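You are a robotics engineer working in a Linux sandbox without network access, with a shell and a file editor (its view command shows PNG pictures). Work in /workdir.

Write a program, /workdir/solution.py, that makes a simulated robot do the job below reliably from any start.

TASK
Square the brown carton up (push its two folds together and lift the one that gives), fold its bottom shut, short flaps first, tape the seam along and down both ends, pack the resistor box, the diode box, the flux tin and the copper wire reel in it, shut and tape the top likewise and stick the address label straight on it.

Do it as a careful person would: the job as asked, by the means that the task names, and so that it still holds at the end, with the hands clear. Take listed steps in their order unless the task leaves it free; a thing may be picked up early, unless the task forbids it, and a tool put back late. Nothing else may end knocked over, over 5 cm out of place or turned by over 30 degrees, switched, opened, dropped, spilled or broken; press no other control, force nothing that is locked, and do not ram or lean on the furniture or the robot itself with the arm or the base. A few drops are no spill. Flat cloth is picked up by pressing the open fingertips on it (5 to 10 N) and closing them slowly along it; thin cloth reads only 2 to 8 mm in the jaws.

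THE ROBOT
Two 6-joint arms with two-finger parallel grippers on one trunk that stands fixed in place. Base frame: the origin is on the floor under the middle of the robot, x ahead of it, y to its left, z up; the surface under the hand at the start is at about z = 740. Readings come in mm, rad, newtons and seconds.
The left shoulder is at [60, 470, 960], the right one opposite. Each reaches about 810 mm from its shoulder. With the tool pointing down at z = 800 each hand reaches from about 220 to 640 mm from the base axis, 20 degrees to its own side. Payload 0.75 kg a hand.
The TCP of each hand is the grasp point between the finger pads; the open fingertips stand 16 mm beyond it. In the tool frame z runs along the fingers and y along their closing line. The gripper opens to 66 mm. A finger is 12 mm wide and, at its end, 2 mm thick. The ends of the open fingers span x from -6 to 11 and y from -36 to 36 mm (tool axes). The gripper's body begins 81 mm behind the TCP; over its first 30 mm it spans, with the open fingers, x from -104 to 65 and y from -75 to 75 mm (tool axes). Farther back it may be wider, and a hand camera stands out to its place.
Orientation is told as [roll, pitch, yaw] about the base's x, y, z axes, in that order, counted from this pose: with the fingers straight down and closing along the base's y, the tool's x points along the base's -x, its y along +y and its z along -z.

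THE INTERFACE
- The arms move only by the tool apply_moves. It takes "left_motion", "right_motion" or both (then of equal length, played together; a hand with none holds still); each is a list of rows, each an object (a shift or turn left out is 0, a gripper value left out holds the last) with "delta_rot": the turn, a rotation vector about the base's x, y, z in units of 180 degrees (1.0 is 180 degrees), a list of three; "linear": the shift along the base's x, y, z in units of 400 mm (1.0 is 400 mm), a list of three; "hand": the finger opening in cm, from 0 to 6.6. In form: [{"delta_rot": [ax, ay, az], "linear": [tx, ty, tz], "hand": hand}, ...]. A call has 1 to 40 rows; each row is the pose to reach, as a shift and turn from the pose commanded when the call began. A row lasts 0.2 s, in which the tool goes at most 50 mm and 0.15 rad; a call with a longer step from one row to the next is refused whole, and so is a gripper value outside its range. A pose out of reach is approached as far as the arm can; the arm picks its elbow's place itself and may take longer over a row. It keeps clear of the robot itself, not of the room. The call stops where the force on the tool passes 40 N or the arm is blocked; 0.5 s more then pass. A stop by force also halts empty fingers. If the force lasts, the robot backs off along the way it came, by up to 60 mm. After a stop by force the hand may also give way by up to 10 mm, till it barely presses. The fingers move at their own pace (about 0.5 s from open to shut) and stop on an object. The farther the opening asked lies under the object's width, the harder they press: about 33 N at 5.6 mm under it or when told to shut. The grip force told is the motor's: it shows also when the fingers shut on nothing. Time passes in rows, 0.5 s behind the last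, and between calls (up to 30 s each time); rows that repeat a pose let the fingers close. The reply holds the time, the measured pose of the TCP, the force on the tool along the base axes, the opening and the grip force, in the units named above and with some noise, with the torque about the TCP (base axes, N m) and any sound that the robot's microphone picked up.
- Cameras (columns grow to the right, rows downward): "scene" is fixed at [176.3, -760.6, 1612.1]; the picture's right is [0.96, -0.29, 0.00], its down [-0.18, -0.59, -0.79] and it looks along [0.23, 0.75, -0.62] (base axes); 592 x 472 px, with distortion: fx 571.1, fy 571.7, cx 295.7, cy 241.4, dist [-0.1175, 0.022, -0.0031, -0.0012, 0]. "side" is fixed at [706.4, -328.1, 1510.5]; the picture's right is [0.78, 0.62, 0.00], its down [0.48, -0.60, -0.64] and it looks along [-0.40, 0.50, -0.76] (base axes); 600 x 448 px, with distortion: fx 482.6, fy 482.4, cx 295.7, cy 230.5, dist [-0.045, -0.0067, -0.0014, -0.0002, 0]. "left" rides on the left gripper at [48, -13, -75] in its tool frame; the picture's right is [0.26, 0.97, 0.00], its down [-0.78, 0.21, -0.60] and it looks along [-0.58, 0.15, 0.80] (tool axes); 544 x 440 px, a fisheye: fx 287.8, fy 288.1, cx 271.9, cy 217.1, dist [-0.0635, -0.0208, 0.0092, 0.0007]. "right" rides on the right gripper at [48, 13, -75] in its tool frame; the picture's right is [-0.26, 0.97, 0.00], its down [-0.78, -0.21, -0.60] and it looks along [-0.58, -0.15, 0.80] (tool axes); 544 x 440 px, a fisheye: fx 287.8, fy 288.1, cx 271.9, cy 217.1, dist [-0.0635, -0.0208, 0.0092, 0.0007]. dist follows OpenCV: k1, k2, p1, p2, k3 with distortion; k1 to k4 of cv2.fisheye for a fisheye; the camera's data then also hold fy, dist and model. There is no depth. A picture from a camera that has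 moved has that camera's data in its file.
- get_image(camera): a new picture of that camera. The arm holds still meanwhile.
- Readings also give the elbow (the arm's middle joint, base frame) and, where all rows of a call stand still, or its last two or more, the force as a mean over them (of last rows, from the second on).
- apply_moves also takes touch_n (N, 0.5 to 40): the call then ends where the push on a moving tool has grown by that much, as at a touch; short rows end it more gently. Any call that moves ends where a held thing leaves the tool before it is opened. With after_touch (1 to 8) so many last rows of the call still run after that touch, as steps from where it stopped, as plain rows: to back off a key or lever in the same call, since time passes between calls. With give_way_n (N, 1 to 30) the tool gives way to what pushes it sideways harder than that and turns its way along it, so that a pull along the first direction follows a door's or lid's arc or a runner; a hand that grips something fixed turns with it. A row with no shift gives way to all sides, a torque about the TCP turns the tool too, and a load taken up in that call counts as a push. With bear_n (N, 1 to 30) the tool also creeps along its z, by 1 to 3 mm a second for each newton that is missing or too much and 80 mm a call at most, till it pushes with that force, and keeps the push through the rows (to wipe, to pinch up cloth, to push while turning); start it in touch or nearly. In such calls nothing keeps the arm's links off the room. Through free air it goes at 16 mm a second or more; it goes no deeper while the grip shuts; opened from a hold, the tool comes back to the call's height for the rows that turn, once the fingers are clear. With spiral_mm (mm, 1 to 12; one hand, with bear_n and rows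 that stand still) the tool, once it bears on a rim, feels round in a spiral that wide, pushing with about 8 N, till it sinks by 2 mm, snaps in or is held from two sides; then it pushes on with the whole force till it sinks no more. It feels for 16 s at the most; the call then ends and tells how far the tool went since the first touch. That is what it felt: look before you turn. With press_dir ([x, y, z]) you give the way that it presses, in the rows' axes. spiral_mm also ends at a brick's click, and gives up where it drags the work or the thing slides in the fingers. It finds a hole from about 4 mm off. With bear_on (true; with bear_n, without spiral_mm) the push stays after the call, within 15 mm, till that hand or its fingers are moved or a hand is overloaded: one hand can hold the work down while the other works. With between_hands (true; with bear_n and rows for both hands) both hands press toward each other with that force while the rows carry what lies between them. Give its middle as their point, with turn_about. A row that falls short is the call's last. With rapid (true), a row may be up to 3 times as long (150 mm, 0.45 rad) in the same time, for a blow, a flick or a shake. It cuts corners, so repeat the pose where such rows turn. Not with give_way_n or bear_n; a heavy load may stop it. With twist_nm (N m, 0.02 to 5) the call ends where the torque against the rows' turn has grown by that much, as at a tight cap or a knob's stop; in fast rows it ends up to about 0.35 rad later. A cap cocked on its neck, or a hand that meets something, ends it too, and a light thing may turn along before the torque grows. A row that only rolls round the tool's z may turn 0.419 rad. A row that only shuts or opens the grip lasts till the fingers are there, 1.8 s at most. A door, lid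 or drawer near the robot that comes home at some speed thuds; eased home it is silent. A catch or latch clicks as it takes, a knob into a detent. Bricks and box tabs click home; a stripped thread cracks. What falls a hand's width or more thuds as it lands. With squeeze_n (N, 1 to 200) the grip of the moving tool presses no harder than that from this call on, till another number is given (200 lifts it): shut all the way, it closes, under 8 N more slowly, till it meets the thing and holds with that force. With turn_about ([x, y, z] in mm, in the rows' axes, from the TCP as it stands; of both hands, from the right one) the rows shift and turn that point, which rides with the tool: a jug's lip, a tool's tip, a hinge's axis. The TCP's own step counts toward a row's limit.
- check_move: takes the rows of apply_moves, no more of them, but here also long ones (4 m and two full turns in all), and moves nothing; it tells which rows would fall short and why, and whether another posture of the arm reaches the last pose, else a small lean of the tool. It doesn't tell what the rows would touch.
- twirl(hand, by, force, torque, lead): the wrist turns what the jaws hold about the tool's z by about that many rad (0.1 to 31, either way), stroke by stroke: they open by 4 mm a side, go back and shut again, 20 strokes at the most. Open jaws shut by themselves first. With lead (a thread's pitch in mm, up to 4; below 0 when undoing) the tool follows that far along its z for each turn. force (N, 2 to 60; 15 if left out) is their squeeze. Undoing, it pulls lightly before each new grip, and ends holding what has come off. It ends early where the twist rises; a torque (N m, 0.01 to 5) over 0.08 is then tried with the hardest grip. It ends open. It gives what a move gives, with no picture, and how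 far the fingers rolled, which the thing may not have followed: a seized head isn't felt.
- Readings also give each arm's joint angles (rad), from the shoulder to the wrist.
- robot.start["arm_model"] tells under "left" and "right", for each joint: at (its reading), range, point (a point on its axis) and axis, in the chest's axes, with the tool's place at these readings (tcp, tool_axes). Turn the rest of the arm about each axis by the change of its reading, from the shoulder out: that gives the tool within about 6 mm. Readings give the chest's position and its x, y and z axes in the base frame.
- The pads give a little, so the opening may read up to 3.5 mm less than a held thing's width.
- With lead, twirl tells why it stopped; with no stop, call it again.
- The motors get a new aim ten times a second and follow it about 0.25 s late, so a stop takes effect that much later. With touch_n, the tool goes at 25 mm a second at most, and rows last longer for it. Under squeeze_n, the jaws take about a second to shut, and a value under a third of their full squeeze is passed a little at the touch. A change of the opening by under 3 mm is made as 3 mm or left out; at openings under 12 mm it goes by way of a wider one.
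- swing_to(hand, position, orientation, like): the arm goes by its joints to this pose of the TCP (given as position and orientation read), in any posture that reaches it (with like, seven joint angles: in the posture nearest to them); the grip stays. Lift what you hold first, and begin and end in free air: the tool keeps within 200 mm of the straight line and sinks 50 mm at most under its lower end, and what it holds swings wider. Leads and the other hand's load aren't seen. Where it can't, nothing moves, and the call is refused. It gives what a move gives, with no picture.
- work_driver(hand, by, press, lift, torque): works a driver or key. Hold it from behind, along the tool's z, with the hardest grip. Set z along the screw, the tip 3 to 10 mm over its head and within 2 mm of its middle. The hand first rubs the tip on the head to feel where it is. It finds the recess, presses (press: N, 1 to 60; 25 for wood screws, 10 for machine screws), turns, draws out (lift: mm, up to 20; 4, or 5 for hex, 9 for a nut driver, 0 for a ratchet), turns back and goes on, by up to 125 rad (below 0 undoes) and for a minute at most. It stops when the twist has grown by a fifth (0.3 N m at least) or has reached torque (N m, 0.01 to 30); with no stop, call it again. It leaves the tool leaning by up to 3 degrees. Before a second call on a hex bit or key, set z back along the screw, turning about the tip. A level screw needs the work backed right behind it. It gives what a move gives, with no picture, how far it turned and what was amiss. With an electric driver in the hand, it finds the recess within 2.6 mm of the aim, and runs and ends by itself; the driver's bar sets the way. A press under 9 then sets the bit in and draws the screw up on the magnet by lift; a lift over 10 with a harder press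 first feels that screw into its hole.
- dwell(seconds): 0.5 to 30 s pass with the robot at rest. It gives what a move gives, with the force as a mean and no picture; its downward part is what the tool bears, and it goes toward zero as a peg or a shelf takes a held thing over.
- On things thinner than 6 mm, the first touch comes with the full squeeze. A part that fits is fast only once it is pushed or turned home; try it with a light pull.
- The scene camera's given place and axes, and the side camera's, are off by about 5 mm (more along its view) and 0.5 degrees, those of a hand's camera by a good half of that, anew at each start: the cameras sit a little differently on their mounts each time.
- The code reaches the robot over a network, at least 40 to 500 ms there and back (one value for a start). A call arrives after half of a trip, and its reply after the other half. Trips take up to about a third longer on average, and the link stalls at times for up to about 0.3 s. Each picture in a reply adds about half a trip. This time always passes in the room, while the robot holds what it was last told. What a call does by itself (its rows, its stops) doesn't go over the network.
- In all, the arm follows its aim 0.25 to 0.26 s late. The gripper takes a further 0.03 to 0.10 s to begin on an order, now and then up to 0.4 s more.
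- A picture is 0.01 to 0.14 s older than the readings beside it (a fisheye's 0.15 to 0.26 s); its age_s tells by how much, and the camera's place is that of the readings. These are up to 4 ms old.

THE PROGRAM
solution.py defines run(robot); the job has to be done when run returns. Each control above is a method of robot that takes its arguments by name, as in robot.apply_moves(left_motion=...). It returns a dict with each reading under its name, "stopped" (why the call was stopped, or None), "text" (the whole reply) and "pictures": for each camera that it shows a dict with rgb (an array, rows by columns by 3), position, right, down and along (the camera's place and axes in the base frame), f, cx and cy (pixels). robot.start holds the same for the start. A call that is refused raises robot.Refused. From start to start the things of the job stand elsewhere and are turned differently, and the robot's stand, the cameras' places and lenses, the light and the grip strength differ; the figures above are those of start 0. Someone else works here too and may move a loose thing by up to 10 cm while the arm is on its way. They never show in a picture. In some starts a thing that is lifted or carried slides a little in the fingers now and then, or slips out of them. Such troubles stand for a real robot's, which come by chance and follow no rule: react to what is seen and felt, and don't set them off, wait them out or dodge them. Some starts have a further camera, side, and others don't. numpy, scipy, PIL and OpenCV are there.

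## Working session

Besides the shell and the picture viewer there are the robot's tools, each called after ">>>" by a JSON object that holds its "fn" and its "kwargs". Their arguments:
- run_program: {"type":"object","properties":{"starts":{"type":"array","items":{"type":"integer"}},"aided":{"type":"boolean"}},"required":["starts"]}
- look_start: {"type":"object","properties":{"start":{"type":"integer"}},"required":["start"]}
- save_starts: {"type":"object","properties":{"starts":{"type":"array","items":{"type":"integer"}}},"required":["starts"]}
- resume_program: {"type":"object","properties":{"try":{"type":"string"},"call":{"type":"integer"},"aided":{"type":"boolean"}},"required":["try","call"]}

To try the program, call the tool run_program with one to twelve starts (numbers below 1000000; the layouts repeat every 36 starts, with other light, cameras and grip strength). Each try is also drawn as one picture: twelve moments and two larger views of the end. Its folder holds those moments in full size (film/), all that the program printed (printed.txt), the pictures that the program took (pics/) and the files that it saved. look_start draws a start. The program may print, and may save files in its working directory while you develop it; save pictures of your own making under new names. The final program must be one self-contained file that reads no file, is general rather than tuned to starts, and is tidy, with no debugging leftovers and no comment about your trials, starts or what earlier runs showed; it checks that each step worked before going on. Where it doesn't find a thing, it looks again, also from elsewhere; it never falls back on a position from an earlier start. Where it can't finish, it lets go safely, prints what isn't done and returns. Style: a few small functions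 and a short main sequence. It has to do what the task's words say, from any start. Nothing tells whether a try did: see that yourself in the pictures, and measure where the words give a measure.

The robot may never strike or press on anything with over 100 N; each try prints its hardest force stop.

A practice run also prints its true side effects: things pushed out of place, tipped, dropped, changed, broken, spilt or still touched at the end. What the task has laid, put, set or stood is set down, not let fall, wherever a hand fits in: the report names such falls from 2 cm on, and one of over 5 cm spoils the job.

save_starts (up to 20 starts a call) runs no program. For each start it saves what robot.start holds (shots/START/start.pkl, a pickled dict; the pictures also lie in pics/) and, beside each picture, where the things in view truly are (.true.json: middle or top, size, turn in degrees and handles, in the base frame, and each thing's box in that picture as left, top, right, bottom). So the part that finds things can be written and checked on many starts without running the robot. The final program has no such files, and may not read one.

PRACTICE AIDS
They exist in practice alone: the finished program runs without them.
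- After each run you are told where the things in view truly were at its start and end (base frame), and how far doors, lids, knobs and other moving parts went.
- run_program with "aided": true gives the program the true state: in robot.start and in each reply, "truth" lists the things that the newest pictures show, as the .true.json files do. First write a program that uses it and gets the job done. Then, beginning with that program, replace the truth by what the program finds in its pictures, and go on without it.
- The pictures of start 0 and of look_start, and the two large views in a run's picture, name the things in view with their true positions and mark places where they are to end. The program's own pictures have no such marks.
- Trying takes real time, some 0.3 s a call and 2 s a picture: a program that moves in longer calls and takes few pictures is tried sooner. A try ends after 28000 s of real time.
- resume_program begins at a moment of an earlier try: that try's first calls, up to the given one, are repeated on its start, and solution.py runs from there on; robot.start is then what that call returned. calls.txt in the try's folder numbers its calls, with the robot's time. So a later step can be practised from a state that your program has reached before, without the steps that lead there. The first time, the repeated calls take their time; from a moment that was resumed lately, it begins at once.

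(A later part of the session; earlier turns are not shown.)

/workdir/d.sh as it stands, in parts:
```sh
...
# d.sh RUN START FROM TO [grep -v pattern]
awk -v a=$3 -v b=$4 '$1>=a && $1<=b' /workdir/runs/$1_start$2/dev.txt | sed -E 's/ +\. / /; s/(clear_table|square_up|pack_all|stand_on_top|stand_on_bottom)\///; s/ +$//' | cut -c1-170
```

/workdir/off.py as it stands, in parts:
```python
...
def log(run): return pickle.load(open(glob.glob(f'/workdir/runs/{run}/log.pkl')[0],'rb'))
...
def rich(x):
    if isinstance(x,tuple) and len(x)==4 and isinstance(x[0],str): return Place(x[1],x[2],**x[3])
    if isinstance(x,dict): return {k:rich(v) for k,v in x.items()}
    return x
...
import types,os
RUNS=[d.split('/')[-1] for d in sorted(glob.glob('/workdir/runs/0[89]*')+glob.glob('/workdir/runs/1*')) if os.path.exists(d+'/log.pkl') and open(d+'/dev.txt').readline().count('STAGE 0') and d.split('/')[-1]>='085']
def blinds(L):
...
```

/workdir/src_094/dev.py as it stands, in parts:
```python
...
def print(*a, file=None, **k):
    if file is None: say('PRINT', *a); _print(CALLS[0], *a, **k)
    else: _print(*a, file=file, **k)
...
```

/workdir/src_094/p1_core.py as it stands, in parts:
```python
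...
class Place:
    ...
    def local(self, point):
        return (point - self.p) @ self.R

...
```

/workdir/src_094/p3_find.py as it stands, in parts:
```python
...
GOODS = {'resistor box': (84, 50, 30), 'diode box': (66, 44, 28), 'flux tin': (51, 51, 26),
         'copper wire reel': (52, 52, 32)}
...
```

View /workdir/v/a.png

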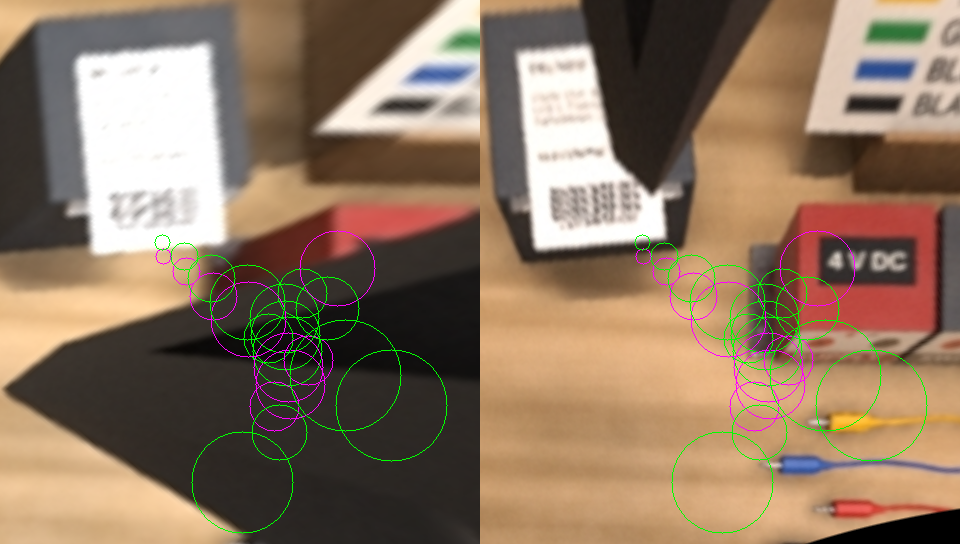

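```bash
cd /workdir; sed -i "s/open(d+'\/dev.txt').readline().count('STAGE 0')/open(d+'\/dev.txt').read(400).count('STAGE 0')/" off.py; python3 - <<'E'
from off import *
for run in [r for r in RUNS if r[:3] in('094','090')]:
    L=log(run); out={}
    for e in L:
        if e['kind']=='carton' and e['true']:
            b=rich(e['true'])
            if b.shape['closed'] and b.shape['lie']=='standing':
                for n in GOODS:
                    t=e['T'].get(n)
                    if t and abs(b.local(t['centre'])[:2]).max()<75: out.setdefault(n,[]).append(np.r_[b.local(t['centre'])[:2],t['centre'][2]-GOODS[n][2]/2,t.get('tilt',0)])
    if out: print(run[1:3],run[9:],*['%s %d,%d,%d t%d>%d,%d '%(n[0],*v[0],*v[-1][:2]) for n,v in sorted(out.items())])
E
for s in 3 4 6 7 8 9; do echo -n "$s: "; grep -E "fold_(shorts|longs).*TRUE.*,79[23] y" runs/094_start$s/dev.txt | sed -E 's/.*TRUE[^n]*standing s[0-9]+ c1 (n[0-9-]+ f[0-9-]+ r[0-9-]+ l[0-9-]+).*GOT.* c1 (n[0-9-]+ f[0-9-]+).*/\1(\2)/' | tr '\n' ';' | cut -c1-330; echo; done
```

```text
90 1 c 37,48,747 t0>30,43  d 34,-33,747 t9>31,-36  f -31,47,747 t7>-23,42  r -33,-29,748 t9>-25,-32 
90 2 c 33,42,747 t9>19,38  d 34,-35,747 t9>28,-37  f -33,45,747 t8>-33,42  r -29,-28,747 t8>-25,-30 
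94 10 c 36,47,747 t0>24,44  d 32,-37,747 t9>28,-39  f -32,45,747 t8>-30,42  r -37,-28,747 t0>-31,-32 
94 3 c 30,40,747 t8>55,34  d 29,-36,749 t14>34,-40  f -34,40,747 t8>-15,35  r -37,-29,748 t0>-19,-32 
94 4 c 41,42,747 t0>40,42  d 37,-37,747 t10>31,-38  f -32,43,747 t8>-24,40  r -32,-27,747 t8>-27,-30 
94 5 c 36,47,747 t0>24,46  d 40,-36,748 t1>32,-38  f -32,44,747 t8>-29,41  r -32,-28,748 t10>-26,-31 
94 6 c 39,46,747 t0>37,43  d 34,-38,747 t9>28,-41  f -34,47,747 t8>-20,41  r -36,-30,747 t0>-23,-33 
94 7 c 37,44,747 t0>29,40  d 33,-37,747 t9>30,-39  f -35,47,747 t9>-22,39  r -37,-28,748 t0>-25,-32 
94 8 c 37,42,747 t0>39,40  d 35,-38,747 t10>30,-39  f -33,46,747 t8>-28,41  r -32,-25,747 t8>-27,-30 
94 9 c 37,47,747 t0>28,44  d 35,-37,747 t9>27,-40  f -30,43,747 t7>-24,38  r -30,-26,747 t7>-23,-31 
3: n56 f56 r-54 l-54(n54 f57);n56 f84 r-54 l-54(n54 f84);n100 f84 r-54 l-54(n100 f83);n100 f84 r-54 l-54(n99 f83);n100 f85 r-54 l-54(n100 f84);n100 f85 r-54 l-54(n99 f84);n100 f85 r-53 l-54(n99 f85);n100 f85 r-53 l-54(n99 f85);n100 f85 r-53 l-53(n99 f85);

4: n51 f53 r-47 l-52(n54 f54);n51 f84 r-47 l-52(n54 f88);n95 f84 r-46 l-51(n99 f88);n95 f87 r32 l46(n99 f88);n95 f87 r32 l46(n99 f88);n95 f87 r42 l49(n99 f88);

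6: n56 f50 r-48 l-50(n57 f51);n56 f84 r-48 l-50(n57 f85);n95 f84 r-48 l-50(n96 f85);n95 f84 r-48 l-50(n96 f85);n95 f95 r-48 l-50(n97 f99);n95 f95 r47 l46(n97 f99);

7: n58 f56 r-53 l-53(n57 f57);n58 f84 r-53 l-53(n57 f84);n98 f84 r-52 l-53(n99 f85);n98 f84 r-52 l-53(n99 f84);n98 f101 r-52 l-53(n99 f101);n98 f101 r44 l46(n99 f101);

8: n56 f53 r-49 l-51(n57 f54);n56 f84 r-49 l-51(n58 f87);n96 f84 r-49 l-51(n98 f87);n95 f87 r39 l47(n98 f87);

9: n54 f54 r-49 l-52(n54 f56);n53 f84 r-49 l-52(n54 f85);n98 f84 r-49 l-51(n99 f85);n98 f84 r-49 l-51(n99 f85);n98 f98 r-49 l-51(n100 f100);n98 f98 r46 l46(n100 f100);
```

```bash
cd /workdir; wc -l src/*.py; cat src/p1_core.py
```

```text
  168 src/dev.py
   91 src/dry.py
  417 src/p1_core.py
  102 src/p2_camera.py
   77 src/p3_find.py
  302 src/p3b_fit.py
   92 src/p3c_look.py
  834 src/p4_steps.py
   19 src/p5_main.py
   13 src/x1.py
    8 src/x2.py
   40 src/x3.py
 2163 total
"""Square up, pack, tape and label a carton with two arms and their hand cameras.

Lengths are in mm, forces in N, joint angles in rad and all other angles in degrees.
A pose is a pair (position of the TCP, rotation matrix of the tool) in the base frame.
"""
import contextlib
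import itertools

import cv2
import numpy as np
from scipy.spatial.transform import Rotation

HANDS = LEFT, RIGHT = 'left', 'right'
X, Y, Z = np.eye(3)
TABLE = 740.0
DOWN = np.diag([-1.0, 1.0, -1.0])
TIP = np.array([0.0, 0.0, 16.0])
OPEN = 66


class Setback(Exception):
    """A move was stopped or a check failed; the step may be tried again."""


class Unfinished(Exception):
    """A step has failed for good."""


# ---------------------------------------------------------------- geometry

def vec(*values):
    return np.array(values, float)


def norm(v):
    return np.linalg.norm(v, axis=-1)


def sin(angle):
    return np.sin(np.radians(angle))


def cos(angle):
    return np.cos(np.radians(angle))


def turn(axis, angle):
    return cv2.Rodrigues(axis * np.radians(angle))[0]


def turn_between(a, b):
    return Rotation.from_matrix(b @ a.T).as_rotvec()


def aim(heading, tilt, spin=0):
    """The tool leaning from straight down toward a heading, then spun about its fingers."""
    return turn(Z, heading) @ turn(Y, -tilt) @ DOWN @ turn(Z, spin)


def at(point, R, local=TIP):
    """The pose that puts a point of the tool, by default its tip, on a point of the room."""
    return vec(*point) - R @ local, R


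def raised(pose, dz):
    """A pose, or each pose of a station, moved up."""
    if isinstance(pose, dict):
        return {hand: raised(one, dz) for hand, one in pose.items()}
    return pose[0] + dz * Z, pose[1]


def blend(a, b, t):
    return a[0] + (b[0] - a[0]) * t, cv2.Rodrigues(turn_between(a[1], b[1]) * t)[0] @ a[1]


def steps_between(a, b, mm, rad):
    return int(np.ceil(max(1, norm(b[0] - a[0]) / mm, norm(turn_between(a[1], b[1])) / rad)))


class Place:
    """The frame of a thing on the table: its middle, its heading and its shape values."""

    def __init__(self, p, yaw, **shape):
        self.p, self.yaw, self.R, self.shape = vec(*p), yaw, turn(Z, yaw), shape

    def point(self, x, y, z):
        return self.p + self.R @ (x, y, z)

    def pose(self, point, R, local=TIP):
        return at(self.point(*point), self.R @ R, local)

    def local(self, point):
        return (point - self.p) @ self.R

    def shifted(self, x=0, y=0, z=0, **shape):
        return Place(self.point(x, y, z), self.yaw, **{**self.shape, **shape})


# ---------------------------------------------------------------- the arms' model

SIDE = {LEFT: 1, RIGHT: -1}
SHOULDER = {LEFT: vec(60, 470, 960), RIGHT: vec(60, -470, 960)}
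UPPER_ARM, FOREARM, WRIST_TO_TCP = vec(60, 0, 300), 300.0, 199.7
LOW = vec(-3.054, -1.815, 0.035, -3.054, -1.833, -3.054)
HIGH = vec(3.054, 1.222, 3.107, 3.054, 2.199, 3.054)
# How far each joint sags per N m of weight, and how far friction makes it trail.
SAG = vec(0, 3.6, 1.5, 12, 8, 0) / 1000
TRAIL, TRAIL_PER_NM = vec(2.4, 5, 5, 3, 3.5, 2) / 1000, vec(0, 2, 1.3, 0, 0, 0) / 1000
STIFFNESS = vec(130, 260, 260, 60, 60, 30)
# Balls (x, y, z, radius) that cover the gripper's body and cameras, in the tool frame.
BODY = np.array([(-8, y, -91, 22) for y in (-60, -30, 0, 30, 60)]
                + [(x, y, -91, 16) for x in (-25, 12) for y in (-62, 62)]
                + [(55, 0, -85, 24), (30, 0, -95, 20), (-95, 0, -118, 32), (-55, 0, -118, 18),
                   (0, 0, -130, 35), (0, 0, -165, 35)], float)
FINGER = np.array([(3, 1, 12, 5), (3, 2, -5, 9), (0, 5, -28, 15), (0, 4, -55, 24)], float)


def chain(hand, q):
    """Joint axes, points on them, and the pose, for joint angles q."""
    deg = np.degrees(q) * vec(-SIDE[hand], 1, 1, -SIDE[hand], 1, -SIDE[hand])
    frames = list(itertools.accumulate(map(turn, (Z, Y, Y, Z, Y, Z), deg), np.matmul))
    axes = [F[:, 1] if k in (1, 2, 4) else -SIDE[hand] * F[:, 2] for k, F in enumerate(frames)]
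    elbow = SHOULDER[hand] + frames[1] @ UPPER_ARM
    wrist = elbow + frames[2][:, 2] * FOREARM
    points = [SHOULDER[hand]] * 2 + [elbow] + [wrist] * 3
    return np.array(axes), np.array(points), wrist + frames[5][:, 2] * WRIST_TO_TCP, frames[5]


def forward(hand, q):
    return chain(hand, q)[2:]


def inverse(hand, pose, bend=1):
    """Joint angles for a pose, with the wrist bent the way that the sign of bend tells."""
    w = pose[0] - pose[1][:, 2] * WRIST_TO_TCP - SHOULDER[hand]
    heading, out, upper = np.arctan2(w[1], w[0]), norm(w[:2]), norm(UPPER_ARM)
    inner = (upper ** 2 + w @ w - FOREARM ** 2) / (2 * upper * norm(w))
    lean = np.arctan2(out, w[2]) - np.arccos(min(inner, 1))
    q2 = lean - np.arctan2(UPPER_ARM[0], UPPER_ARM[2])
    q3 = (np.arctan2(out - upper * np.sin(lean), w[2] - upper * np.cos(lean)) - q2) % (2 * np.pi)
    M = (turn(Z, np.degrees(heading)) @ turn(Y, np.degrees(q2 + q3))).T @ pose[1]
    b, s = np.copysign(1, bend), -SIDE[hand]
    return vec(s * heading, q2, q3, s * np.arctan2(b * M[1, 2], b * M[0, 2]),
               b * np.arccos(np.clip(M[2, 2], -1, 1)), s * np.arctan2(b * M[2, 1], -b * M[2, 0]))


def within_reach(hand, pose):
    """The pose, drawn toward the shoulder if the arm would be stretched out for it."""
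    out = pose[0] - pose[1][:, 2] * WRIST_TO_TCP - SHOULDER[hand]
    return pose[0] - out * max(0, 1 - 602 / norm(out)), pose[1]


def leeway(q):
    """How far joint angles are from their limits, a straight elbow and a straight wrist."""
    return min((q - LOW).min(), (HIGH - q).min(), q[2] - 0.3, abs(q[4]) - 0.15)


def weight_torques(hand, q):
    axes, points, _, R = chain(hand, q)
    elbow, wrist = points[2:4]
    masses = ((0.8, 0.3 * points[0] + 0.7 * elbow, 1), (0.7, (elbow + wrist) / 2, 2),
              (0.8, wrist + R @ (-8, 0, 91), 4))
    return sum(-9.81e-3 * kg * np.cross(axes, centre - points)[:, 2] * (np.arange(6) <= last)
               for kg, centre, last in masses)


def hand_balls(pose, width=OPEN):
    finger = FINGER + (0, width / 2, 0, 0)
    balls = np.vstack([BODY, finger, finger * (1, -1, 1, 1)])
    return np.c_[pose[0] + balls[:, :3] @ pose[1].T, balls[:, 3]]


def arm_balls(hand, q):
    axes, points, p, R = chain(hand, q)
    upper = points[2] - points[0]
    corner = points[0] + 0.96 * upper - 0.19 * np.cross(axes[1], upper)
    links = np.vstack([np.linspace(points[3], points[2], 7), corner, (corner + points[0]) / 2])
    return np.vstack([hand_balls((p, R)), np.c_[links, np.full(len(links), 40)]])


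# ---------------------------------------------------------------- free paths

# Blocks (middle, axes, half sizes) to travel clear of: all that lies on the table or on the
# robot's plate, the wall on the left, the leaning cards, the robot's rear frame and bases.
ROOM = [(vec(400, 0, 700), np.eye(3), vec(900, 900, 135)),
        (vec(0, 740, 900), np.eye(3), vec(900, 100, 900)),
        (vec(760, 0, 800), turn(Y, 20), vec(100, 900, 280)),
        (vec(-215, 0, 900), np.eye(3), vec(100, 300, 900))]
REST = {LEFT: at((330, 430, 1080), aim(-30, 15)), RIGHT: at((300, -170, 1020), aim(50, 30))}
BASES = [(p - 55 * Z, np.eye(3), vec(70, 70, 90)) for p in SHOULDER.values()]


def clearance(balls, blocks):
    return min(((norm(np.maximum(abs((balls[:, :3] - p) @ R) - half, 0)) - balls[:, 3]).min()
                for p, R, half in blocks), default=np.inf)


def joint_path(knots, step):
    return np.vstack([np.linspace(a, b, int(abs(b - a).max() / step) + 2)[1:]
                      for a, b in zip(knots, knots[1:])])


def route(room, start, goal):
    """Knots in joint space from start to goal, bent where room(q) tells of too little clearance."""
    def cost(knots):
        return sum(max(0, min(25, *(r - 3 + 40 * abs(q - e).max() for e, r in ends)) - room(q)) ** 2
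                   for q in joint_path(knots, 0.1))

    ends, rng = [(start, room(start)), (goal, room(goal))], np.random.default_rng(0)
    best = np.linspace(start, goal, 5)
    lowest = cost(best)
    for _ in range(300):
        if lowest < 10:
            break
        trial = best.copy()
        trial[1:4] += np.outer(rng.integers(0, 2, 3), rng.normal(0, rng.choice((0.05, 0.15, 0.3)), 6))
        price = cost(trial)
        if price < lowest:
            best, lowest = trial, price
    return best


# ---------------------------------------------------------------- moving the arms

class Arm:
    """One arm. Its goals are true poses; what it is told makes up for offsets, sag and friction."""

    def __init__(self, rig, hand):
        self.rig, self.hand = rig, hand
        self.offsets, self.mount, self.blind, self.table = np.zeros(6), np.zeros(6), None, None
        self.heading, self.learned = np.zeros(6), np.zeros((2, 6))
        self.push, self.lever, self.weight = np.zeros(3), TIP, 0
        self.goal, self.q, self.told = self.pose(), self.joints(), self.reading()

    def read(self, name):
        return self.rig.last[f'{self.hand}_{name}']

    def reading(self):
        return vec(*self.read('position')), Rotation.from_euler('xyz', self.read('orientation')).as_matrix() @ DOWN

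    def joints(self):
        return np.delete(self.read('joint angles'), 2)

    def width(self):
        return self.read('gripper_width')

    def pose(self):
        (p, R), q = self.reading(), self.joints()
        (p0, R0), (p1, R1) = forward(self.hand, q), forward(self.hand, q + self.offsets)
        return p + p1 - p0, R1 @ R0.T @ R

    def tip(self, local=TIP):
        p, R = self.pose()
        return p + R @ local

    def error(self):
        """The way to the goal: mm, and rad as mm on a lever of 200."""
        p, R = self.pose()
        return np.r_[self.goal[0] - p, 200 * turn_between(R, self.goal[1])]

    def order(self, pose):
        """Take a pose as the goal and work out what the motors have to be told for it."""
        pose = within_reach(self.hand, pose)
        q = inverse(self.hand, pose, self.q[4])
        self.heading = np.clip(self.heading + (q - self.q) / 0.004, -1, 1)
        self.learned *= np.exp(-abs(q - self.q).max())
        self.q, self.goal, load = q, pose, weight_torques(self.hand, q)
        axes, points, p, R = chain(self.hand, q)
        work = (np.cross(axes, p + R @ self.lever - points) @ self.push
                + np.cross(axes, p + R @ TIP - points)[:, 2] * self.weight)
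        lead = (work / 1000 / STIFFNESS - SAG * load + self.heading * (TRAIL + TRAIL_PER_NM * abs(load))
                + (self.learned[0] * (1 - self.heading) + self.learned[1] * (1 + self.heading)) / 2)
        p1, R1 = forward(self.hand, q - self.offsets + lead)
        return pose[0] + p1 - p, R1 @ R.T @ pose[1]

    def learn(self):
        """Move the edges of each joint's friction band by the error that is left."""
        axes, points, p, _ = chain(self.hand, self.q)
        J = np.vstack([np.cross(axes, p - points).T, 200 * axes.T])
        miss = J.T @ np.linalg.solve(J @ J.T + 400 * np.eye(6), self.error())
        for j in np.flatnonzero(abs(miss) > 0.0015):
            edge, before = int(miss[j] > 0), self.heading[j]
            self.heading[j] = np.sign(miss[j])
            if before * self.heading[j] > 0.5:
                self.learned[:, j] += miss[j]
            else:
                self.learned[edge, j] += miss[j] / 2
                self.learned[1 - edge, j] += miss[j] * abs(before)
        self.learned = np.clip(self.learned, -0.04, 0.04)

    def swing(self, pose, bend):
        """Go by the joints, which also makes the commanded pose known."""
        self.q, self.heading = inverse(self.hand, pose, bend), np.zeros(6)
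        p, R = self.order(pose)
        self.rig.call('swing_to', hand=self.hand, position=list(p), like=list(np.insert(self.q, 2, 0)),
                      orientation=list(Rotation.from_matrix(R @ DOWN).as_euler('xyz')))
        self.told = p, R

    def anchor(self):
        """Stop pushing and take the place where the hand stands as its goal."""
        self.push = np.zeros(3)
        try:
            self.swing(self.pose(), self.joints()[4])
        except Setback:
            self.told = self.reading()

    def go(self, *poses, push=None, exact=False, **options):
        if push is not None:
            self.push = vec(*push)
        self.rig.move({self.hand: poses}, **options)
        if exact:
            self.rig.settle(self.hand)

    def shift(self, x=0, y=0, z=0, **options):
        self.go((self.goal[0] + (x, y, z), self.goal[1]), **options)

    def grip(self, width, hold=2):
        self.go(self.goal, width=width, hold=hold)

    def gauge(self):
        """A function of joint angles: the clearance from the room, the carton, the other arm and the limits."""
        other, = (arm_balls(arm.hand, arm.q) for arm in self.rig.arms.values() if arm is not self)
        blocks = ROOM + self.rig.blocks

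        def room(q):
            balls = arm_balls(self.hand, q)
            apart = norm(balls[:, None, :3] - other[:, :3]) - balls[:, None, 3] - other[:, 3]
            return min(clearance(balls, blocks), clearance(balls[:-2], BASES), apart.min(), 15 + 200 * leeway(q))
        return room

    def travel(self, pose, width=None):
        """Go through free air."""
        self.push = np.zeros(3)
        goal = inverse(self.hand, pose, self.q[4])
        if abs(goal - self.q).max() > 0.001 or width and abs(width - self.width()) > 3:
            path = joint_path(route(self.gauge(), self.q, goal), 0.13)
            self.go(*[forward(self.hand, q) for q in path], width=width, mm=46, rad=0.14)


class Rig:
    """Both arms, the newest readings and what is known of the things on the table."""

    def __init__(self, robot):
        self.robot, self.last = robot, dict(robot.start)
        self.arms = {hand: Arm(self, hand) for hand in HANDS}
        self.left, self.right = self.arms.values()
        self.carton = self.seen = self.survey = self.label = self.taken = None
        self.gun = self.gun_home = self.grip = None
        self.known, self.holding, self.sounds = {}, set(), ''

    @property
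    def blocks(self):
        return [block_of(self.carton)] if self.carton else []

    def call(self, name, **arguments):
        try:
            self.last.update(getattr(self.robot, name)(**arguments))
        except self.robot.Refused as refusal:
            raise Setback(f'{name} was refused: {refusal}') from None
        self.sounds += ''.join(line for line in self.last['text'].split('\n') if 'heard' in line)

    def wait(self, seconds):
        self.call('dwell', seconds=seconds)

    def move(self, paths, width=None, mm=30, rad=0.11, hold=0):
        """Lead hands through their lists of poses together, at mm and rad a row."""
        arms = [self.arms[hand] for hand in paths]
        rows = [[arm.told for arm in arms]]
        for goals in zip(*paths.values()):
            legs = [(arm.goal, goal) for arm, goal in zip(arms, goals)]
            count = max(steps_between(*leg, mm, rad) for leg in legs)
            for i in range(1, count + 1):
                jumps = list(zip(rows[-1], [arm.order(blend(*leg, i / count)) for arm, leg in zip(arms, legs)]))
                parts = max(steps_between(*jump, 48, 0.145) for jump in jumps)
                rows += [[blend(*jump, k / parts) for jump in jumps] for k in range(1, parts + 1)]
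        rows = rows[1:] + rows[-1:] * hold
        for i in range(0, len(rows), 40):
            self.send(arms, rows[i:i + 40], width if isinstance(width, dict) else dict.fromkeys(paths, width))

    def send(self, arms, rows, widths):
        motions = {}
        for arm, poses in zip(arms, zip(*rows)):
            jaws = {} if widths[arm.hand] is None else {'hand': widths[arm.hand] / 10}
            motions[f'{arm.hand}_motion'] = [
                dict(linear=list((p - arm.told[0]) / 400), **jaws,
                     delta_rot=list(turn_between(arm.told[1], R) / np.pi)) for p, R in poses]
            arm.told = poses[-1]
        try:
            self.call('apply_moves', **motions)
            if self.last['stopped'] or 'out of reach' in self.last['text']:
                raise Setback(self.last['stopped'] or 'a pose was out of reach')
        except Setback:
            for arm in self.arms.values():
                arm.anchor()
            raise

    def go(self, *stations, exact=False, **options):
        """Move one hand or both through stations, each given as {hand: pose}."""
        self.move({hand: [station[hand] for station in stations] for hand in stations[0]}, **options)
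        if exact:
            self.settle(*stations[0])

    def travel(self, station, width=None):
        """Bring the hands of a station to their poses, and any other free hand to its rest."""
        for hand in sorted(set(HANDS) - self.holding, key=lambda hand: (hand in station, hand)):
            self.arms[hand].travel(station.get(hand, REST[hand]), width if hand in station else None)

    def settle(self, *hands):
        """Work off what friction has left of the way, in free air."""
        for allowed in (1.5, 1.8, 2.3, 3, 4, 5):
            errors = {hand: self.arms[hand].error() for hand in hands}
            off = [hand for hand, e in errors.items() if max(norm(e[:3]), norm(e[3:]) / 1.6) > allowed]
            if not off:
                return
            for hand in off:
                self.arms[hand].learn()
            self.move({hand: [self.arms[hand].goal] for hand in off}, hold=1)
```

```bash
cd /workdir; cat src/p5_main.py; cat mk.py; cat ed.py
```

```text
# ---------------------------------------------------------------- the job

JOB = (calibrate, clear_table, square_up, stand_on_top, push_shorts_singly, shut, tip_over, stand_on_bottom,
       pack_all, shut, stick_label)


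def run(robot):
    g = Rig(robot)
    try:
        for arm in g.arms.values():
            arm.anchor()
        for stage in JOB:
            stage(g)
        g.travel({})
    except (Setback, Unfinished) as what:
        withdraw(g)
        print(f'Not done: {what}, and all that comes after it.')
# python3 mk.py [final] [stop=K] [real=carton,good] [quit] [resume=RUN:STAGE] [x=extra.py]
import sys,re,pickle,zlib,base64,glob
o=dict(a.split('=') if '=' in a else (a,1) for a in sys.argv[1:])
P=['p1_core','p2_camera','p3_find','p3b_fit','p3c_look','p4_steps','p5_main']; rd=lambda f:open(f'/workdir/src/{f}.py').read()
s=''.join(map(rd,P))
if 'final' not in o:
    res=''
    if 'resume' in o:
        SS=[]
        for one in o['resume'].split(','):
            run,st=one.split(':')
            for d in sorted(glob.glob(f'/workdir/runs/{run}')):
                S=pickle.load(open(d+'/states.pkl','rb')).get(int(st))
                if S: SS.append(S); print('resume',d.split('/')[-1],'call',S['call'])
        res=base64.b64encode(zlib.compress(pickle.dumps(SS))).decode()
    names=[n for n in re.findall(r'^def (\w+)',rd('p4_steps')+rd('p3c_look'),re.M) if n not in('require','step','first_found','looks','survey','look')]
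    real=o.get('real','all'); real='carton,good,label,gun,grip,tape' if real=='all' else real
    s+=f"\nSTOP={o.get('stop',99)}; REAL={real.split(',')}; QUIT={o.get('quit',0)}; TRACE={o.get('trace',0)}; STEPNAMES={set(names)}\nRESUME='{res}'\n"+rd('dev')
    if 'x' in o: s+='\n'+rd(o['x'])
compile(s,'s','exec'); open('/workdir/solution.py','w').write(s)
# from ed import *; f('p4_steps'); sub(a,b); between(a,b,new); save()
S={}
def f(name): save(); S['p']=f'/workdir/src/{name}.py'; S['s']=open(S['p']).read()
def sub(a,b,n=1):
    c=S['s'].count(a); assert c>=1,('missing',a); assert n==0 or c==n,('count',c,a)
    S['s']=S['s'].replace(a,b)
def between(a,b,new):
    s=S['s']; i=s.index(a); j=s.index(b,i) if b else len(s); S['s']=s[:i]+new+s[j:]
def save():
    if S: open(S['p'],'w').write(S['s'])
```

```bash
cd /workdir; sed -n 1,420p src/p4_steps.py
```

```text
# ---------------------------------------------------------------- steps that check themselves

def require(condition, complaint):
    if not condition:
        raise Setback(complaint)


def withdraw(g):
    """Put back the tape gun or a good if one is held, let go of all else and lift both hands clear."""
    for act in (put_gun_back, put_good_back, release, release):
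        try:
            act(g)
        except Setback as why:
            print(f'while letting go: {why}')


def release(g):
    g.carton, g.survey = g.carton and g.carton.shifted(), None
    g.holding.clear()
    for arm in g.arms.values():
        arm.anchor()
        arm.weight = 0
        if arm.gauge()(arm.q) < 10:
            arm.grip(min(OPEN, arm.width() + 15))
            p, R = arm.goal
            arm.go((p - 35 * R[:, 2] + 5 * Z, R), (p - 50 * R[:, 2] + 60 * Z, R), mm=10)


def step(name, tries=3):
    """Make a function a step of the job, which is begun afresh after a setback."""
    def decorate(act):
        def attempt(g, *arguments):
            for _ in range(tries):
                try:
                    return act(g, *arguments)
                except Setback as why:
                    print(f'{name.format(*arguments)}: {why}')
                    withdraw(g)
            raise Unfinished(name.format(*arguments))
        return attempt
    return decorate


@step('calibrate the arms')
def calibrate(g):
    views = []
    for hand, poses in CALIBRATION.items():
        for pose in poses:
            g.travel({hand: (vec(*pose[:3]), aim(*pose[3:]))}, OPEN)
            views.append(photograph(g.arms[hand]))
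    errors, share = fit_errors(views)
    require(share > 0.25, 'the pictures do not agree')
    for arm, error in zip(g.arms.values(), errors):
        own = [view for view in views if view.hand == arm.hand]
        arm.offsets, arm.mount = np.split(error, 2)
        arm.blind = blind_spots(own)
        arm.table = table_colour(own, arm.blind)
        arm.anchor()


# ---------------------------------------------------------------- the goods

def grasp(good, heading, tilt):
    """The pose that takes a good from above, across its width, toward its far end."""
    length, width, height = good.shape['size']
    ahead = turn(Z, heading) @ ((length - width) / 3 + 5, 0, height / 2 - 14)
    return at(good.p + ahead, aim(heading, tilt))


def behind(pose):
    """Where the hand looks at what it is to take with this pose."""
    return pose[0] - 110 * pose[1][:, 2] + 10 * Z, pose[1]


def fixtures(g):
    """The label, with the space under it, and its feeder."""
    return [block_of(g.label.shifted(x, 0, -38, size=size)) for x, size in ((0, (114, 76, 76)), (26, (120, 118, 76)))]


def obstacles(g, name):
    return [block_of(g.known[other]) for other in g.known if other != name] + fixtures(g) + g.blocks


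def best_grasp(hand, good, blocks):
    """The clearance and the heading and tilt of the grasp that has the most room."""
    length, width, _ = good.shape['size']

    def room(heading, tilt):
        pose = grasp(good, heading, tilt)
        reach = min(leeway(inverse(hand, near)) for near in (pose, raised(pose, 110), behind(pose)))
        return min(clearance(hand_balls(pose, min(OPEN, width + 18)), blocks), 12, 400 * reach - 24)

    headings = good.yaw + np.arange(0, 360, 180 if length > width else 15)
    ways = [(room(*way), *way) for way in itertools.product(headings, (12, 20, 28, 36))]
    return max(ways, key=lambda way: way[0] - abs(way[2] - 20) / 8)


def slide(arm, start, end, force):
    """Press the fingertips on a thing and slide it over the table."""
    way = end[0] - start[0]
    arm.rig.travel({arm.hand: raised(start, 105)}, 20)
    arm.go(raised(start, 20), exact=True)
    arm.go(start, push=-force * Z, mm=5, hold=1)
    arm.go(end, push=force * (0.4 * way / max(norm(way), 20) - Z), mm=8, rad=0.04, hold=1)
    arm.shift(z=100, push=(0, 0, 0))


def draw_out(g, name):
    """Slide a good away from the label if the open fingers would brush that."""
    good, label = g.known[name], g.label
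    if max(best_grasp(hand, good, fixtures(g))[0] for hand in HANDS) < 0:
        top = good.point(0, 0, good.shape['size'][2] / 2 - 2)
        hand, R = max(((hand, aim(label.yaw - 45 * SIDE[hand], 14)) for hand in HANDS),
                      key=lambda way: leeway(inverse(way[0], at(top, way[1]))))
        slide(g.arms[hand], at(top, R), at(top - 35 * label.R[:, 0], R), 6)
        g.survey = None
        find_good(g, name)


def pick(g, arm, name):
    """Lift a good, after a last look from just above it."""
    for _ in range(3):
        before = g.known[name]
        _, heading, tilt = best_grasp(arm.hand, before, obstacles(g, name))
        g.travel({arm.hand: behind(grasp(before, heading, tilt))}, OPEN)
        good = find_good(g, name, arm)
        swung = (good.yaw - before.yaw + 90) % 180 - 90
        if norm(good.p - before.p) < 15 and abs(swung) < 12:
            break
    else:
        raise Setback('it does not stay in its place')
    pose, width = grasp(good, heading + swung, tilt), good.shape['size'][1]
    g.survey = None
    arm.go(raised(pose, 80), raised(pose, 40), width=min(OPEN, width + 18), exact=True)
    arm.go(pose, mm=12, exact=True)
    require(arm.error()[2] > -7, 'a finger has come down on it')
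    arm.grip(0)
    require(abs(arm.width() - width) < 6, 'it is not in the fingers')
    g.taken = arm, pose
    arm.go(raised(pose, 110))


def set_down(arm, pose, above):
    arm.travel(raised(pose, above))
    arm.go(raised(pose, 45), exact=True)
    arm.go(raised(pose, 1), mm=8, hold=1)
    arm.rig.taken = None
    arm.grip(min(OPEN, arm.width() + 11), hold=3)
    arm.go(raised(pose, 40), mm=10)
    arm.go(raised(pose, above))


def put_good_back(g):
    if g.taken:
        (arm, pose), g.taken = g.taken, None
        if arm.width() > 20:
            arm.shift(z=max(1, 950 - arm.tip()[2]))
            set_down(arm, pose, 110)


def flat_spot(g):
    """Where the flat carton is opened: as far left as the tape gun leaves room for a finger."""
    return Place((368, min(g.gun.p[1] - 280, 288), 745), 0)


def in_the_way(g, points):
    """Whether any point lies under the flat carton, the finger at its right fold or the standing carton."""
    x, y = (points - flat_spot(g).point(0, -185, 0))[:, :2].T
    corner = 46 + 0.3 * abs(points[:, 0] - 342)
    return np.any(((y > -12) | (abs(x) < 22) & (y > -62) | (points[:, 1] > corner)) & (x < 185))


def is_awkward(g, name):
    """Whether a good is in the way, or hard to take for the left hand, which is to pack it."""
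    good = g.known[name]
    return in_the_way(g, outline(good, 0)) or best_grasp(LEFT, good, fixtures(g))[0] < 0


def parking_spot(g, hand, good, others, corner):
    """The free spot farthest to the right where a hand can put a good and the left hand can take it."""
    spots = [Place(corner + (x, y, good.p[2]), yaw, **good.shape) for x in range(30, 330, 7)
             for y in range(30, 330, 7) for yaw in (-90, -60, -120, -30, 0)]
    for spot in sorted(spots, key=lambda spot: norm(spot.p - good.p * (1, 0, 1) + 150 * Y) + abs(spot.yaw + 80) / 4):
        rim = np.vstack([outline(spot, 5), spot.p])
        if ((rim > corner).all() and not in_the_way(g, rim) and clearance(np.c_[rim, np.zeros(len(rim))], others) > 3
                and best_grasp(LEFT, spot, fixtures(g))[0] > 5 and best_grasp(hand, spot, others)[0] > 0):
            return spot


@step('move the {} out of the way')
def park(g, name, corner):
    """Returns False if there is no room for the good as yet."""
    find_good(g, name)
    draw_out(g, name)
    good, others = g.known[name], obstacles(g, name)
    hand = max(HANDS, key=lambda hand: min(best_grasp(hand, good, others)[0], 4))
    spot = parking_spot(g, hand, good, others, corner)
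    if spot is None:
        return False
    if norm(spot.p - good.p) > 8 or is_awkward(g, name):
        pick(g, g.arms[hand], name)
        set_down(g.arms[hand], grasp(spot, *best_grasp(hand, spot, others)[1:]), 110)
        require(norm(find_good(g, name).p - spot.p) < 15, 'it is not where it was put')
    return True


def clear_table(g):
    """Park the goods that are in the way, and move the others closer together if they need the room."""
    find_gun(g)
    find_carton(g)
    find_label(g)
    corner = np.min([find_good(g, name).p for name in GOODS], axis=0) * (1, 1, 0) - (40, 50, 0)
    for other in reversed(GOODS):
        waiting = [name for name in GOODS if is_awkward(g, name)]
        if all([park(g, name, corner) for name in waiting]):
            return
        park(g, other, corner)


# ---------------------------------------------------------------- squaring up

def drag(g, flat, goal):
    """Slide the flat carton under pressing fingertips, so far off its middle that it also turns."""
    def turn_left(y):
        lever, way = flat.R @ (0, y, 0), goal.point(0, y, 0) - flat.point(0, y, 0)
        return abs(goal.yaw - flat.yaw - np.cross(lever, way)[2] / 500)

    y = min(range(-140, 141, 10), key=turn_left)
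    slide(g.left, flat.pose((0, y, 3), aim(0, 0)), goal.pose((0, y, 3), aim(0, 0)), 10)
    g.carton = goal.shifted(**flat.shape)


def lay_ready(g):
    for _ in range(5):
        flat, goal = find_carton(g), flat_spot(g)
        x, y, _ = goal.local(flat.p)
        if abs(x) < 14 and abs(y) < 8 and abs(flat.yaw) < 5:
            return flat
        drag(g, flat, goal)
    raise Setback('the flat carton does not slide into place')


def fold_cage(floor, hand, y, z, tilt=30, heading=85, grip=9.5):
    """Fingertips a little apart: the rear one is on the table when the front one meets the fold's hinge."""
    if hand == LEFT:
        return floor.pose((0, y, z + 4), aim(-90, tilt - 2, -90), vec(3, -5, 16))
    return floor.pose((0, y, z + 9.5), aim(heading, tilt, 90), vec(3, grip, 16))


def cage_folds(g, floor):
    """Feel for the table beside both folds and close in on them. Returns each hand's own floor."""
    def cages(out, left, right):
        return {hand: fold_cage(floors[hand], hand, SIDE[hand] * (185 + out), up)
                for hand, up in zip(HANDS, (left, right))}

    def feel(axis):
        for hand, pose in cages(0, 0, 0).items():
            floors[hand] = floors[hand].shifted(*(g.arms[hand].tip() - pose[0] - pose[1] @ TIP) @ floor.R * axis)

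    floors = dict.fromkeys(HANDS, floor)
    g.travel(cages(15, 105, 105))
    g.go(cages(12, 20, 20), width={LEFT: 5, RIGHT: 15}, exact=True)
    g.left.push = g.right.push = -4 * Z
    g.go(cages(10, -3, -8), mm=5, hold=1)
    feel(Z)
    g.left.push, g.right.push = floor.R @ (0, -7, -2), floor.R @ (0, 7, -4)
    g.go(cages(6, -1, -3), cages(-4, -1, -3), mm=4, hold=2)
    feel(Y)
    return floors


def press_folds(g, floors, lift, shear, force, left_tilt=30):
    """Push the folds together along their diagonal, the right one lifted. Returns what is short of it."""
    diagonal = norm(vec(220 + 150 * cos(shear), 150 * sin(shear)))
    span = np.sqrt(diagonal ** 2 - lift ** 2)
    along = floors[LEFT].R @ (0, -span, lift) * force / diagonal
    g.left.push, g.right.push = along * (1, 1, 0), -along * (1, 1, 0.5)
    g.go({LEFT: fold_cage(floors[LEFT], LEFT, span - 185, 2 * (lift > 50), left_tilt),
          RIGHT: fold_cage(floors[RIGHT], RIGHT, -185, lift)}, mm=8, hold=1)
    return (g.right.error() - g.left.error())[:3] @ floors[LEFT].R[:, 1]


def pop(g, floors):
    """Lift the right fold and push till the carton gives and stands square."""
    for lift, shear, force in ((24, 2, 4), (24, 2, 10), (24, 2, 14), (24, 2, 19), (45, 18, 10)):
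        require(press_folds(g, floors, lift, shear, force) > -13, 'a finger has slipped off its fold')
    require(press_folds(g, floors, 72, 29, 6) < 7, 'neither fold gives')
    for way in ((105, 47, 4, 30), (127, 62, 3, 30), (140, 75, 3, 38), (142, 87, 3, 47)):
        press_folds(g, floors, *way)


def overfold(g, floor):
    """Lead the right fold over the top to the creases' stop and ease it back."""
    def arc(shear, up=0):
        return fold_cage(floor, RIGHT, -182 - 150 * cos(shear), 150 * sin(shear) - 13 + up,
                         np.interp(shear, (90, 135), (30, 46)), np.interp(shear, (90, 135), (85, 68)),
                         np.interp(shear, (110, 135), (9.5, 3)))

    g.right.go(arc(90), push=(0, 2, -10), hold=1)
    p, R = g.left.goal
    g.left.go((p + (0, 30, 30), R), (p + (0, 75, 200), R), push=(0, 0, 0))
    for shear in (100, 110, 120, 128, 135, 138):
        g.right.go(arc(shear), push=(0, 3, np.interp(shear, (100, 135), (-10, -4))), mm=8)
    g.right.go(*[arc(shear, up) for shear, up in ((125, 6), (110, 9), (100, 10), (90, 12), (82, 12))],
               push=(0, 0, 0), mm=6)
    g.right.shift(-10, -30, 40)


@step('square the carton up')
def square_up(g):
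    if find_carton(g).shape['shear'] > 72:
        return
    flat = lay_ready(g)
    floors = cage_folds(g, flat.shifted(z=TABLE - flat.p[2]))
    g.carton = flat.shifted(3, -50, 73, shear=83)
    pop(g, floors)
    overfold(g, floors[RIGHT])
    require(find_carton(g).shape['shear'] > 72, 'it has sprung back')


def stand_up(g, grip, slant, goal, swivel):
    """Take the upper flap that points at the robot and stand the carton up by it, at the goal."""
    box = g.carton
    jaws = turn(Z, slant) @ np.array([Y, Z, X]).T

    def pose(pitch, along, round_by, lift=15):
        middle = box.p + (goal.p - box.p) * along
        middle[2] = TABLE + lift + (box.p[2] - TABLE) * cos(pitch) + (goal.p[2] - TABLE) * sin(pitch)
        place = Place(middle, box.yaw + (goal.yaw + swivel - box.yaw) * round_by)
        return place.pose(turn(Y, pitch) @ (grip + 6 * (1 - along) * Z),
                          turn(Y, pitch) @ jaws @ turn(X, 15 * (1 - round_by)))

    p, R = pose(0, 0, 0, 0)
    before = p - 68 * turn(Z, box.yaw + slant) @ X, R
    g.travel({LEFT: raised(before, 45)}, 60)
    g.left.go(before, exact=True)
    g.left.go((p, R), mm=12, exact=True)
    g.left.grip(0)
    require(g.left.width() > 1, 'the flap is not in the fingers')
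    g.left.go(*[pose(*way) for way in ((0, 0, 0), (20, 0.15, 0), (40, 0.4, 0.05), (60, 0.7, 0.25), (75, 0.9, 0.5),
                                       (85, 1, 0.75), (90, 1, 1))], mm=15, exact=True)
    g.left.go(pose(90, 1, 1, -2), mm=5, hold=1)
    g.carton = goal


# ---------------------------------------------------------------- folding the flaps

def on_flap(box, flap, angle, off, R, radius, aside=0):
    """The tip at a radius from a flap's hinge and a distance off its outer face."""
    outward, reach, height = HINGES[flap]
    point = (outward * (reach - radius * sin(angle) + off * cos(angle)) + aside * abs(np.cross(Z, outward))
             + Z * (height + radius * cos(angle) + off * sin(angle)))
    return box.pose(point, R)


def fold(g, station, start, end, width):
    """Push flaps from one angle to another; station(angle, off) gives the hands' poses."""
    g.travel(raised(station(start, 45), 60), width)
    g.go(station(start, 45), station(start, 25), exact=True)
    g.go(*[station(angle, 5) for angle in np.linspace(start, end, 7)], mm=8, hold=10)
    g.go(station(end - 20, 10), station(70, 10), station(45, 10), mm=8)
    g.go(raised(station(30, 35), 50))


def expect(g, **flaps):
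    g.carton = g.carton.shifted(**flaps)


def clamp(g, arm):
    """Hold the standing carton by the long flap on this hand's side."""
    box = beside(find_carton(g), arm.hand)
    pose = box.pose((-30, -77, 96), aim(0, 48)) if arm is g.right else box.pose((0, 77, 96), aim(0, 0))
    arm.travel(raised(pose, 70), 50)
    arm.go(raised(pose, 45), exact=True)
    arm.go(pose, mm=12, exact=True)
    arm.grip(0)
    require(arm.width() > 1, 'the flap is not in the fingers')
    g.holding.add(arm.hand)


def unclamp(g, arm):
    arm.grip(40)
    arm.shift(z=80)
    g.holding.discard(arm.hand)


def crease(g, flap):
    """Straddle a short flap and its wall and squeeze, so that the flap stays down."""
    box, end = g.carton, HINGES[flap][0][0]

    def pose(inward, z):
        return box.pose((end * (109.5 - inward), -22, 47 + z), aim(-90, 10))

    g.travel({LEFT: pose(12, 100)}, OPEN)
    g.left.go(pose(12, 55), exact=True)
    g.left.go(pose(8, 10), pose(3, -27), mm=10, hold=1)
    with contextlib.suppress(Setback):
        g.left.grip(10, hold=5)
    g.wait(5)
    g.left.go(pose(3, -27), width=OPEN, hold=3)
    g.left.go(pose(8, 0), pose(10, 25), mm=5)
    g.left.go(pose(10, 100))
    expect(g, **{flap: 94})


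@step('stand the carton on its top flaps')
def stand_on_top(g):
    if find_carton(g).shape['lie'] == 'lying':
        stand_up(g, vec(-100, -25, 77), 15, carton_at((382, 186, 866), 32, shear=79), 90)
        g.holding.add(LEFT)
    require(find_carton(g).shape['lie'] == 'standing', 'it has slipped back')


@step('push the short bottom flaps in')
def push_shorts_singly(g):
    """The open tube would shear, so one hand holds a long flap while the other pushes."""
    if find_carton(g).shape['near'] < 42:
        if LEFT not in g.holding:
```

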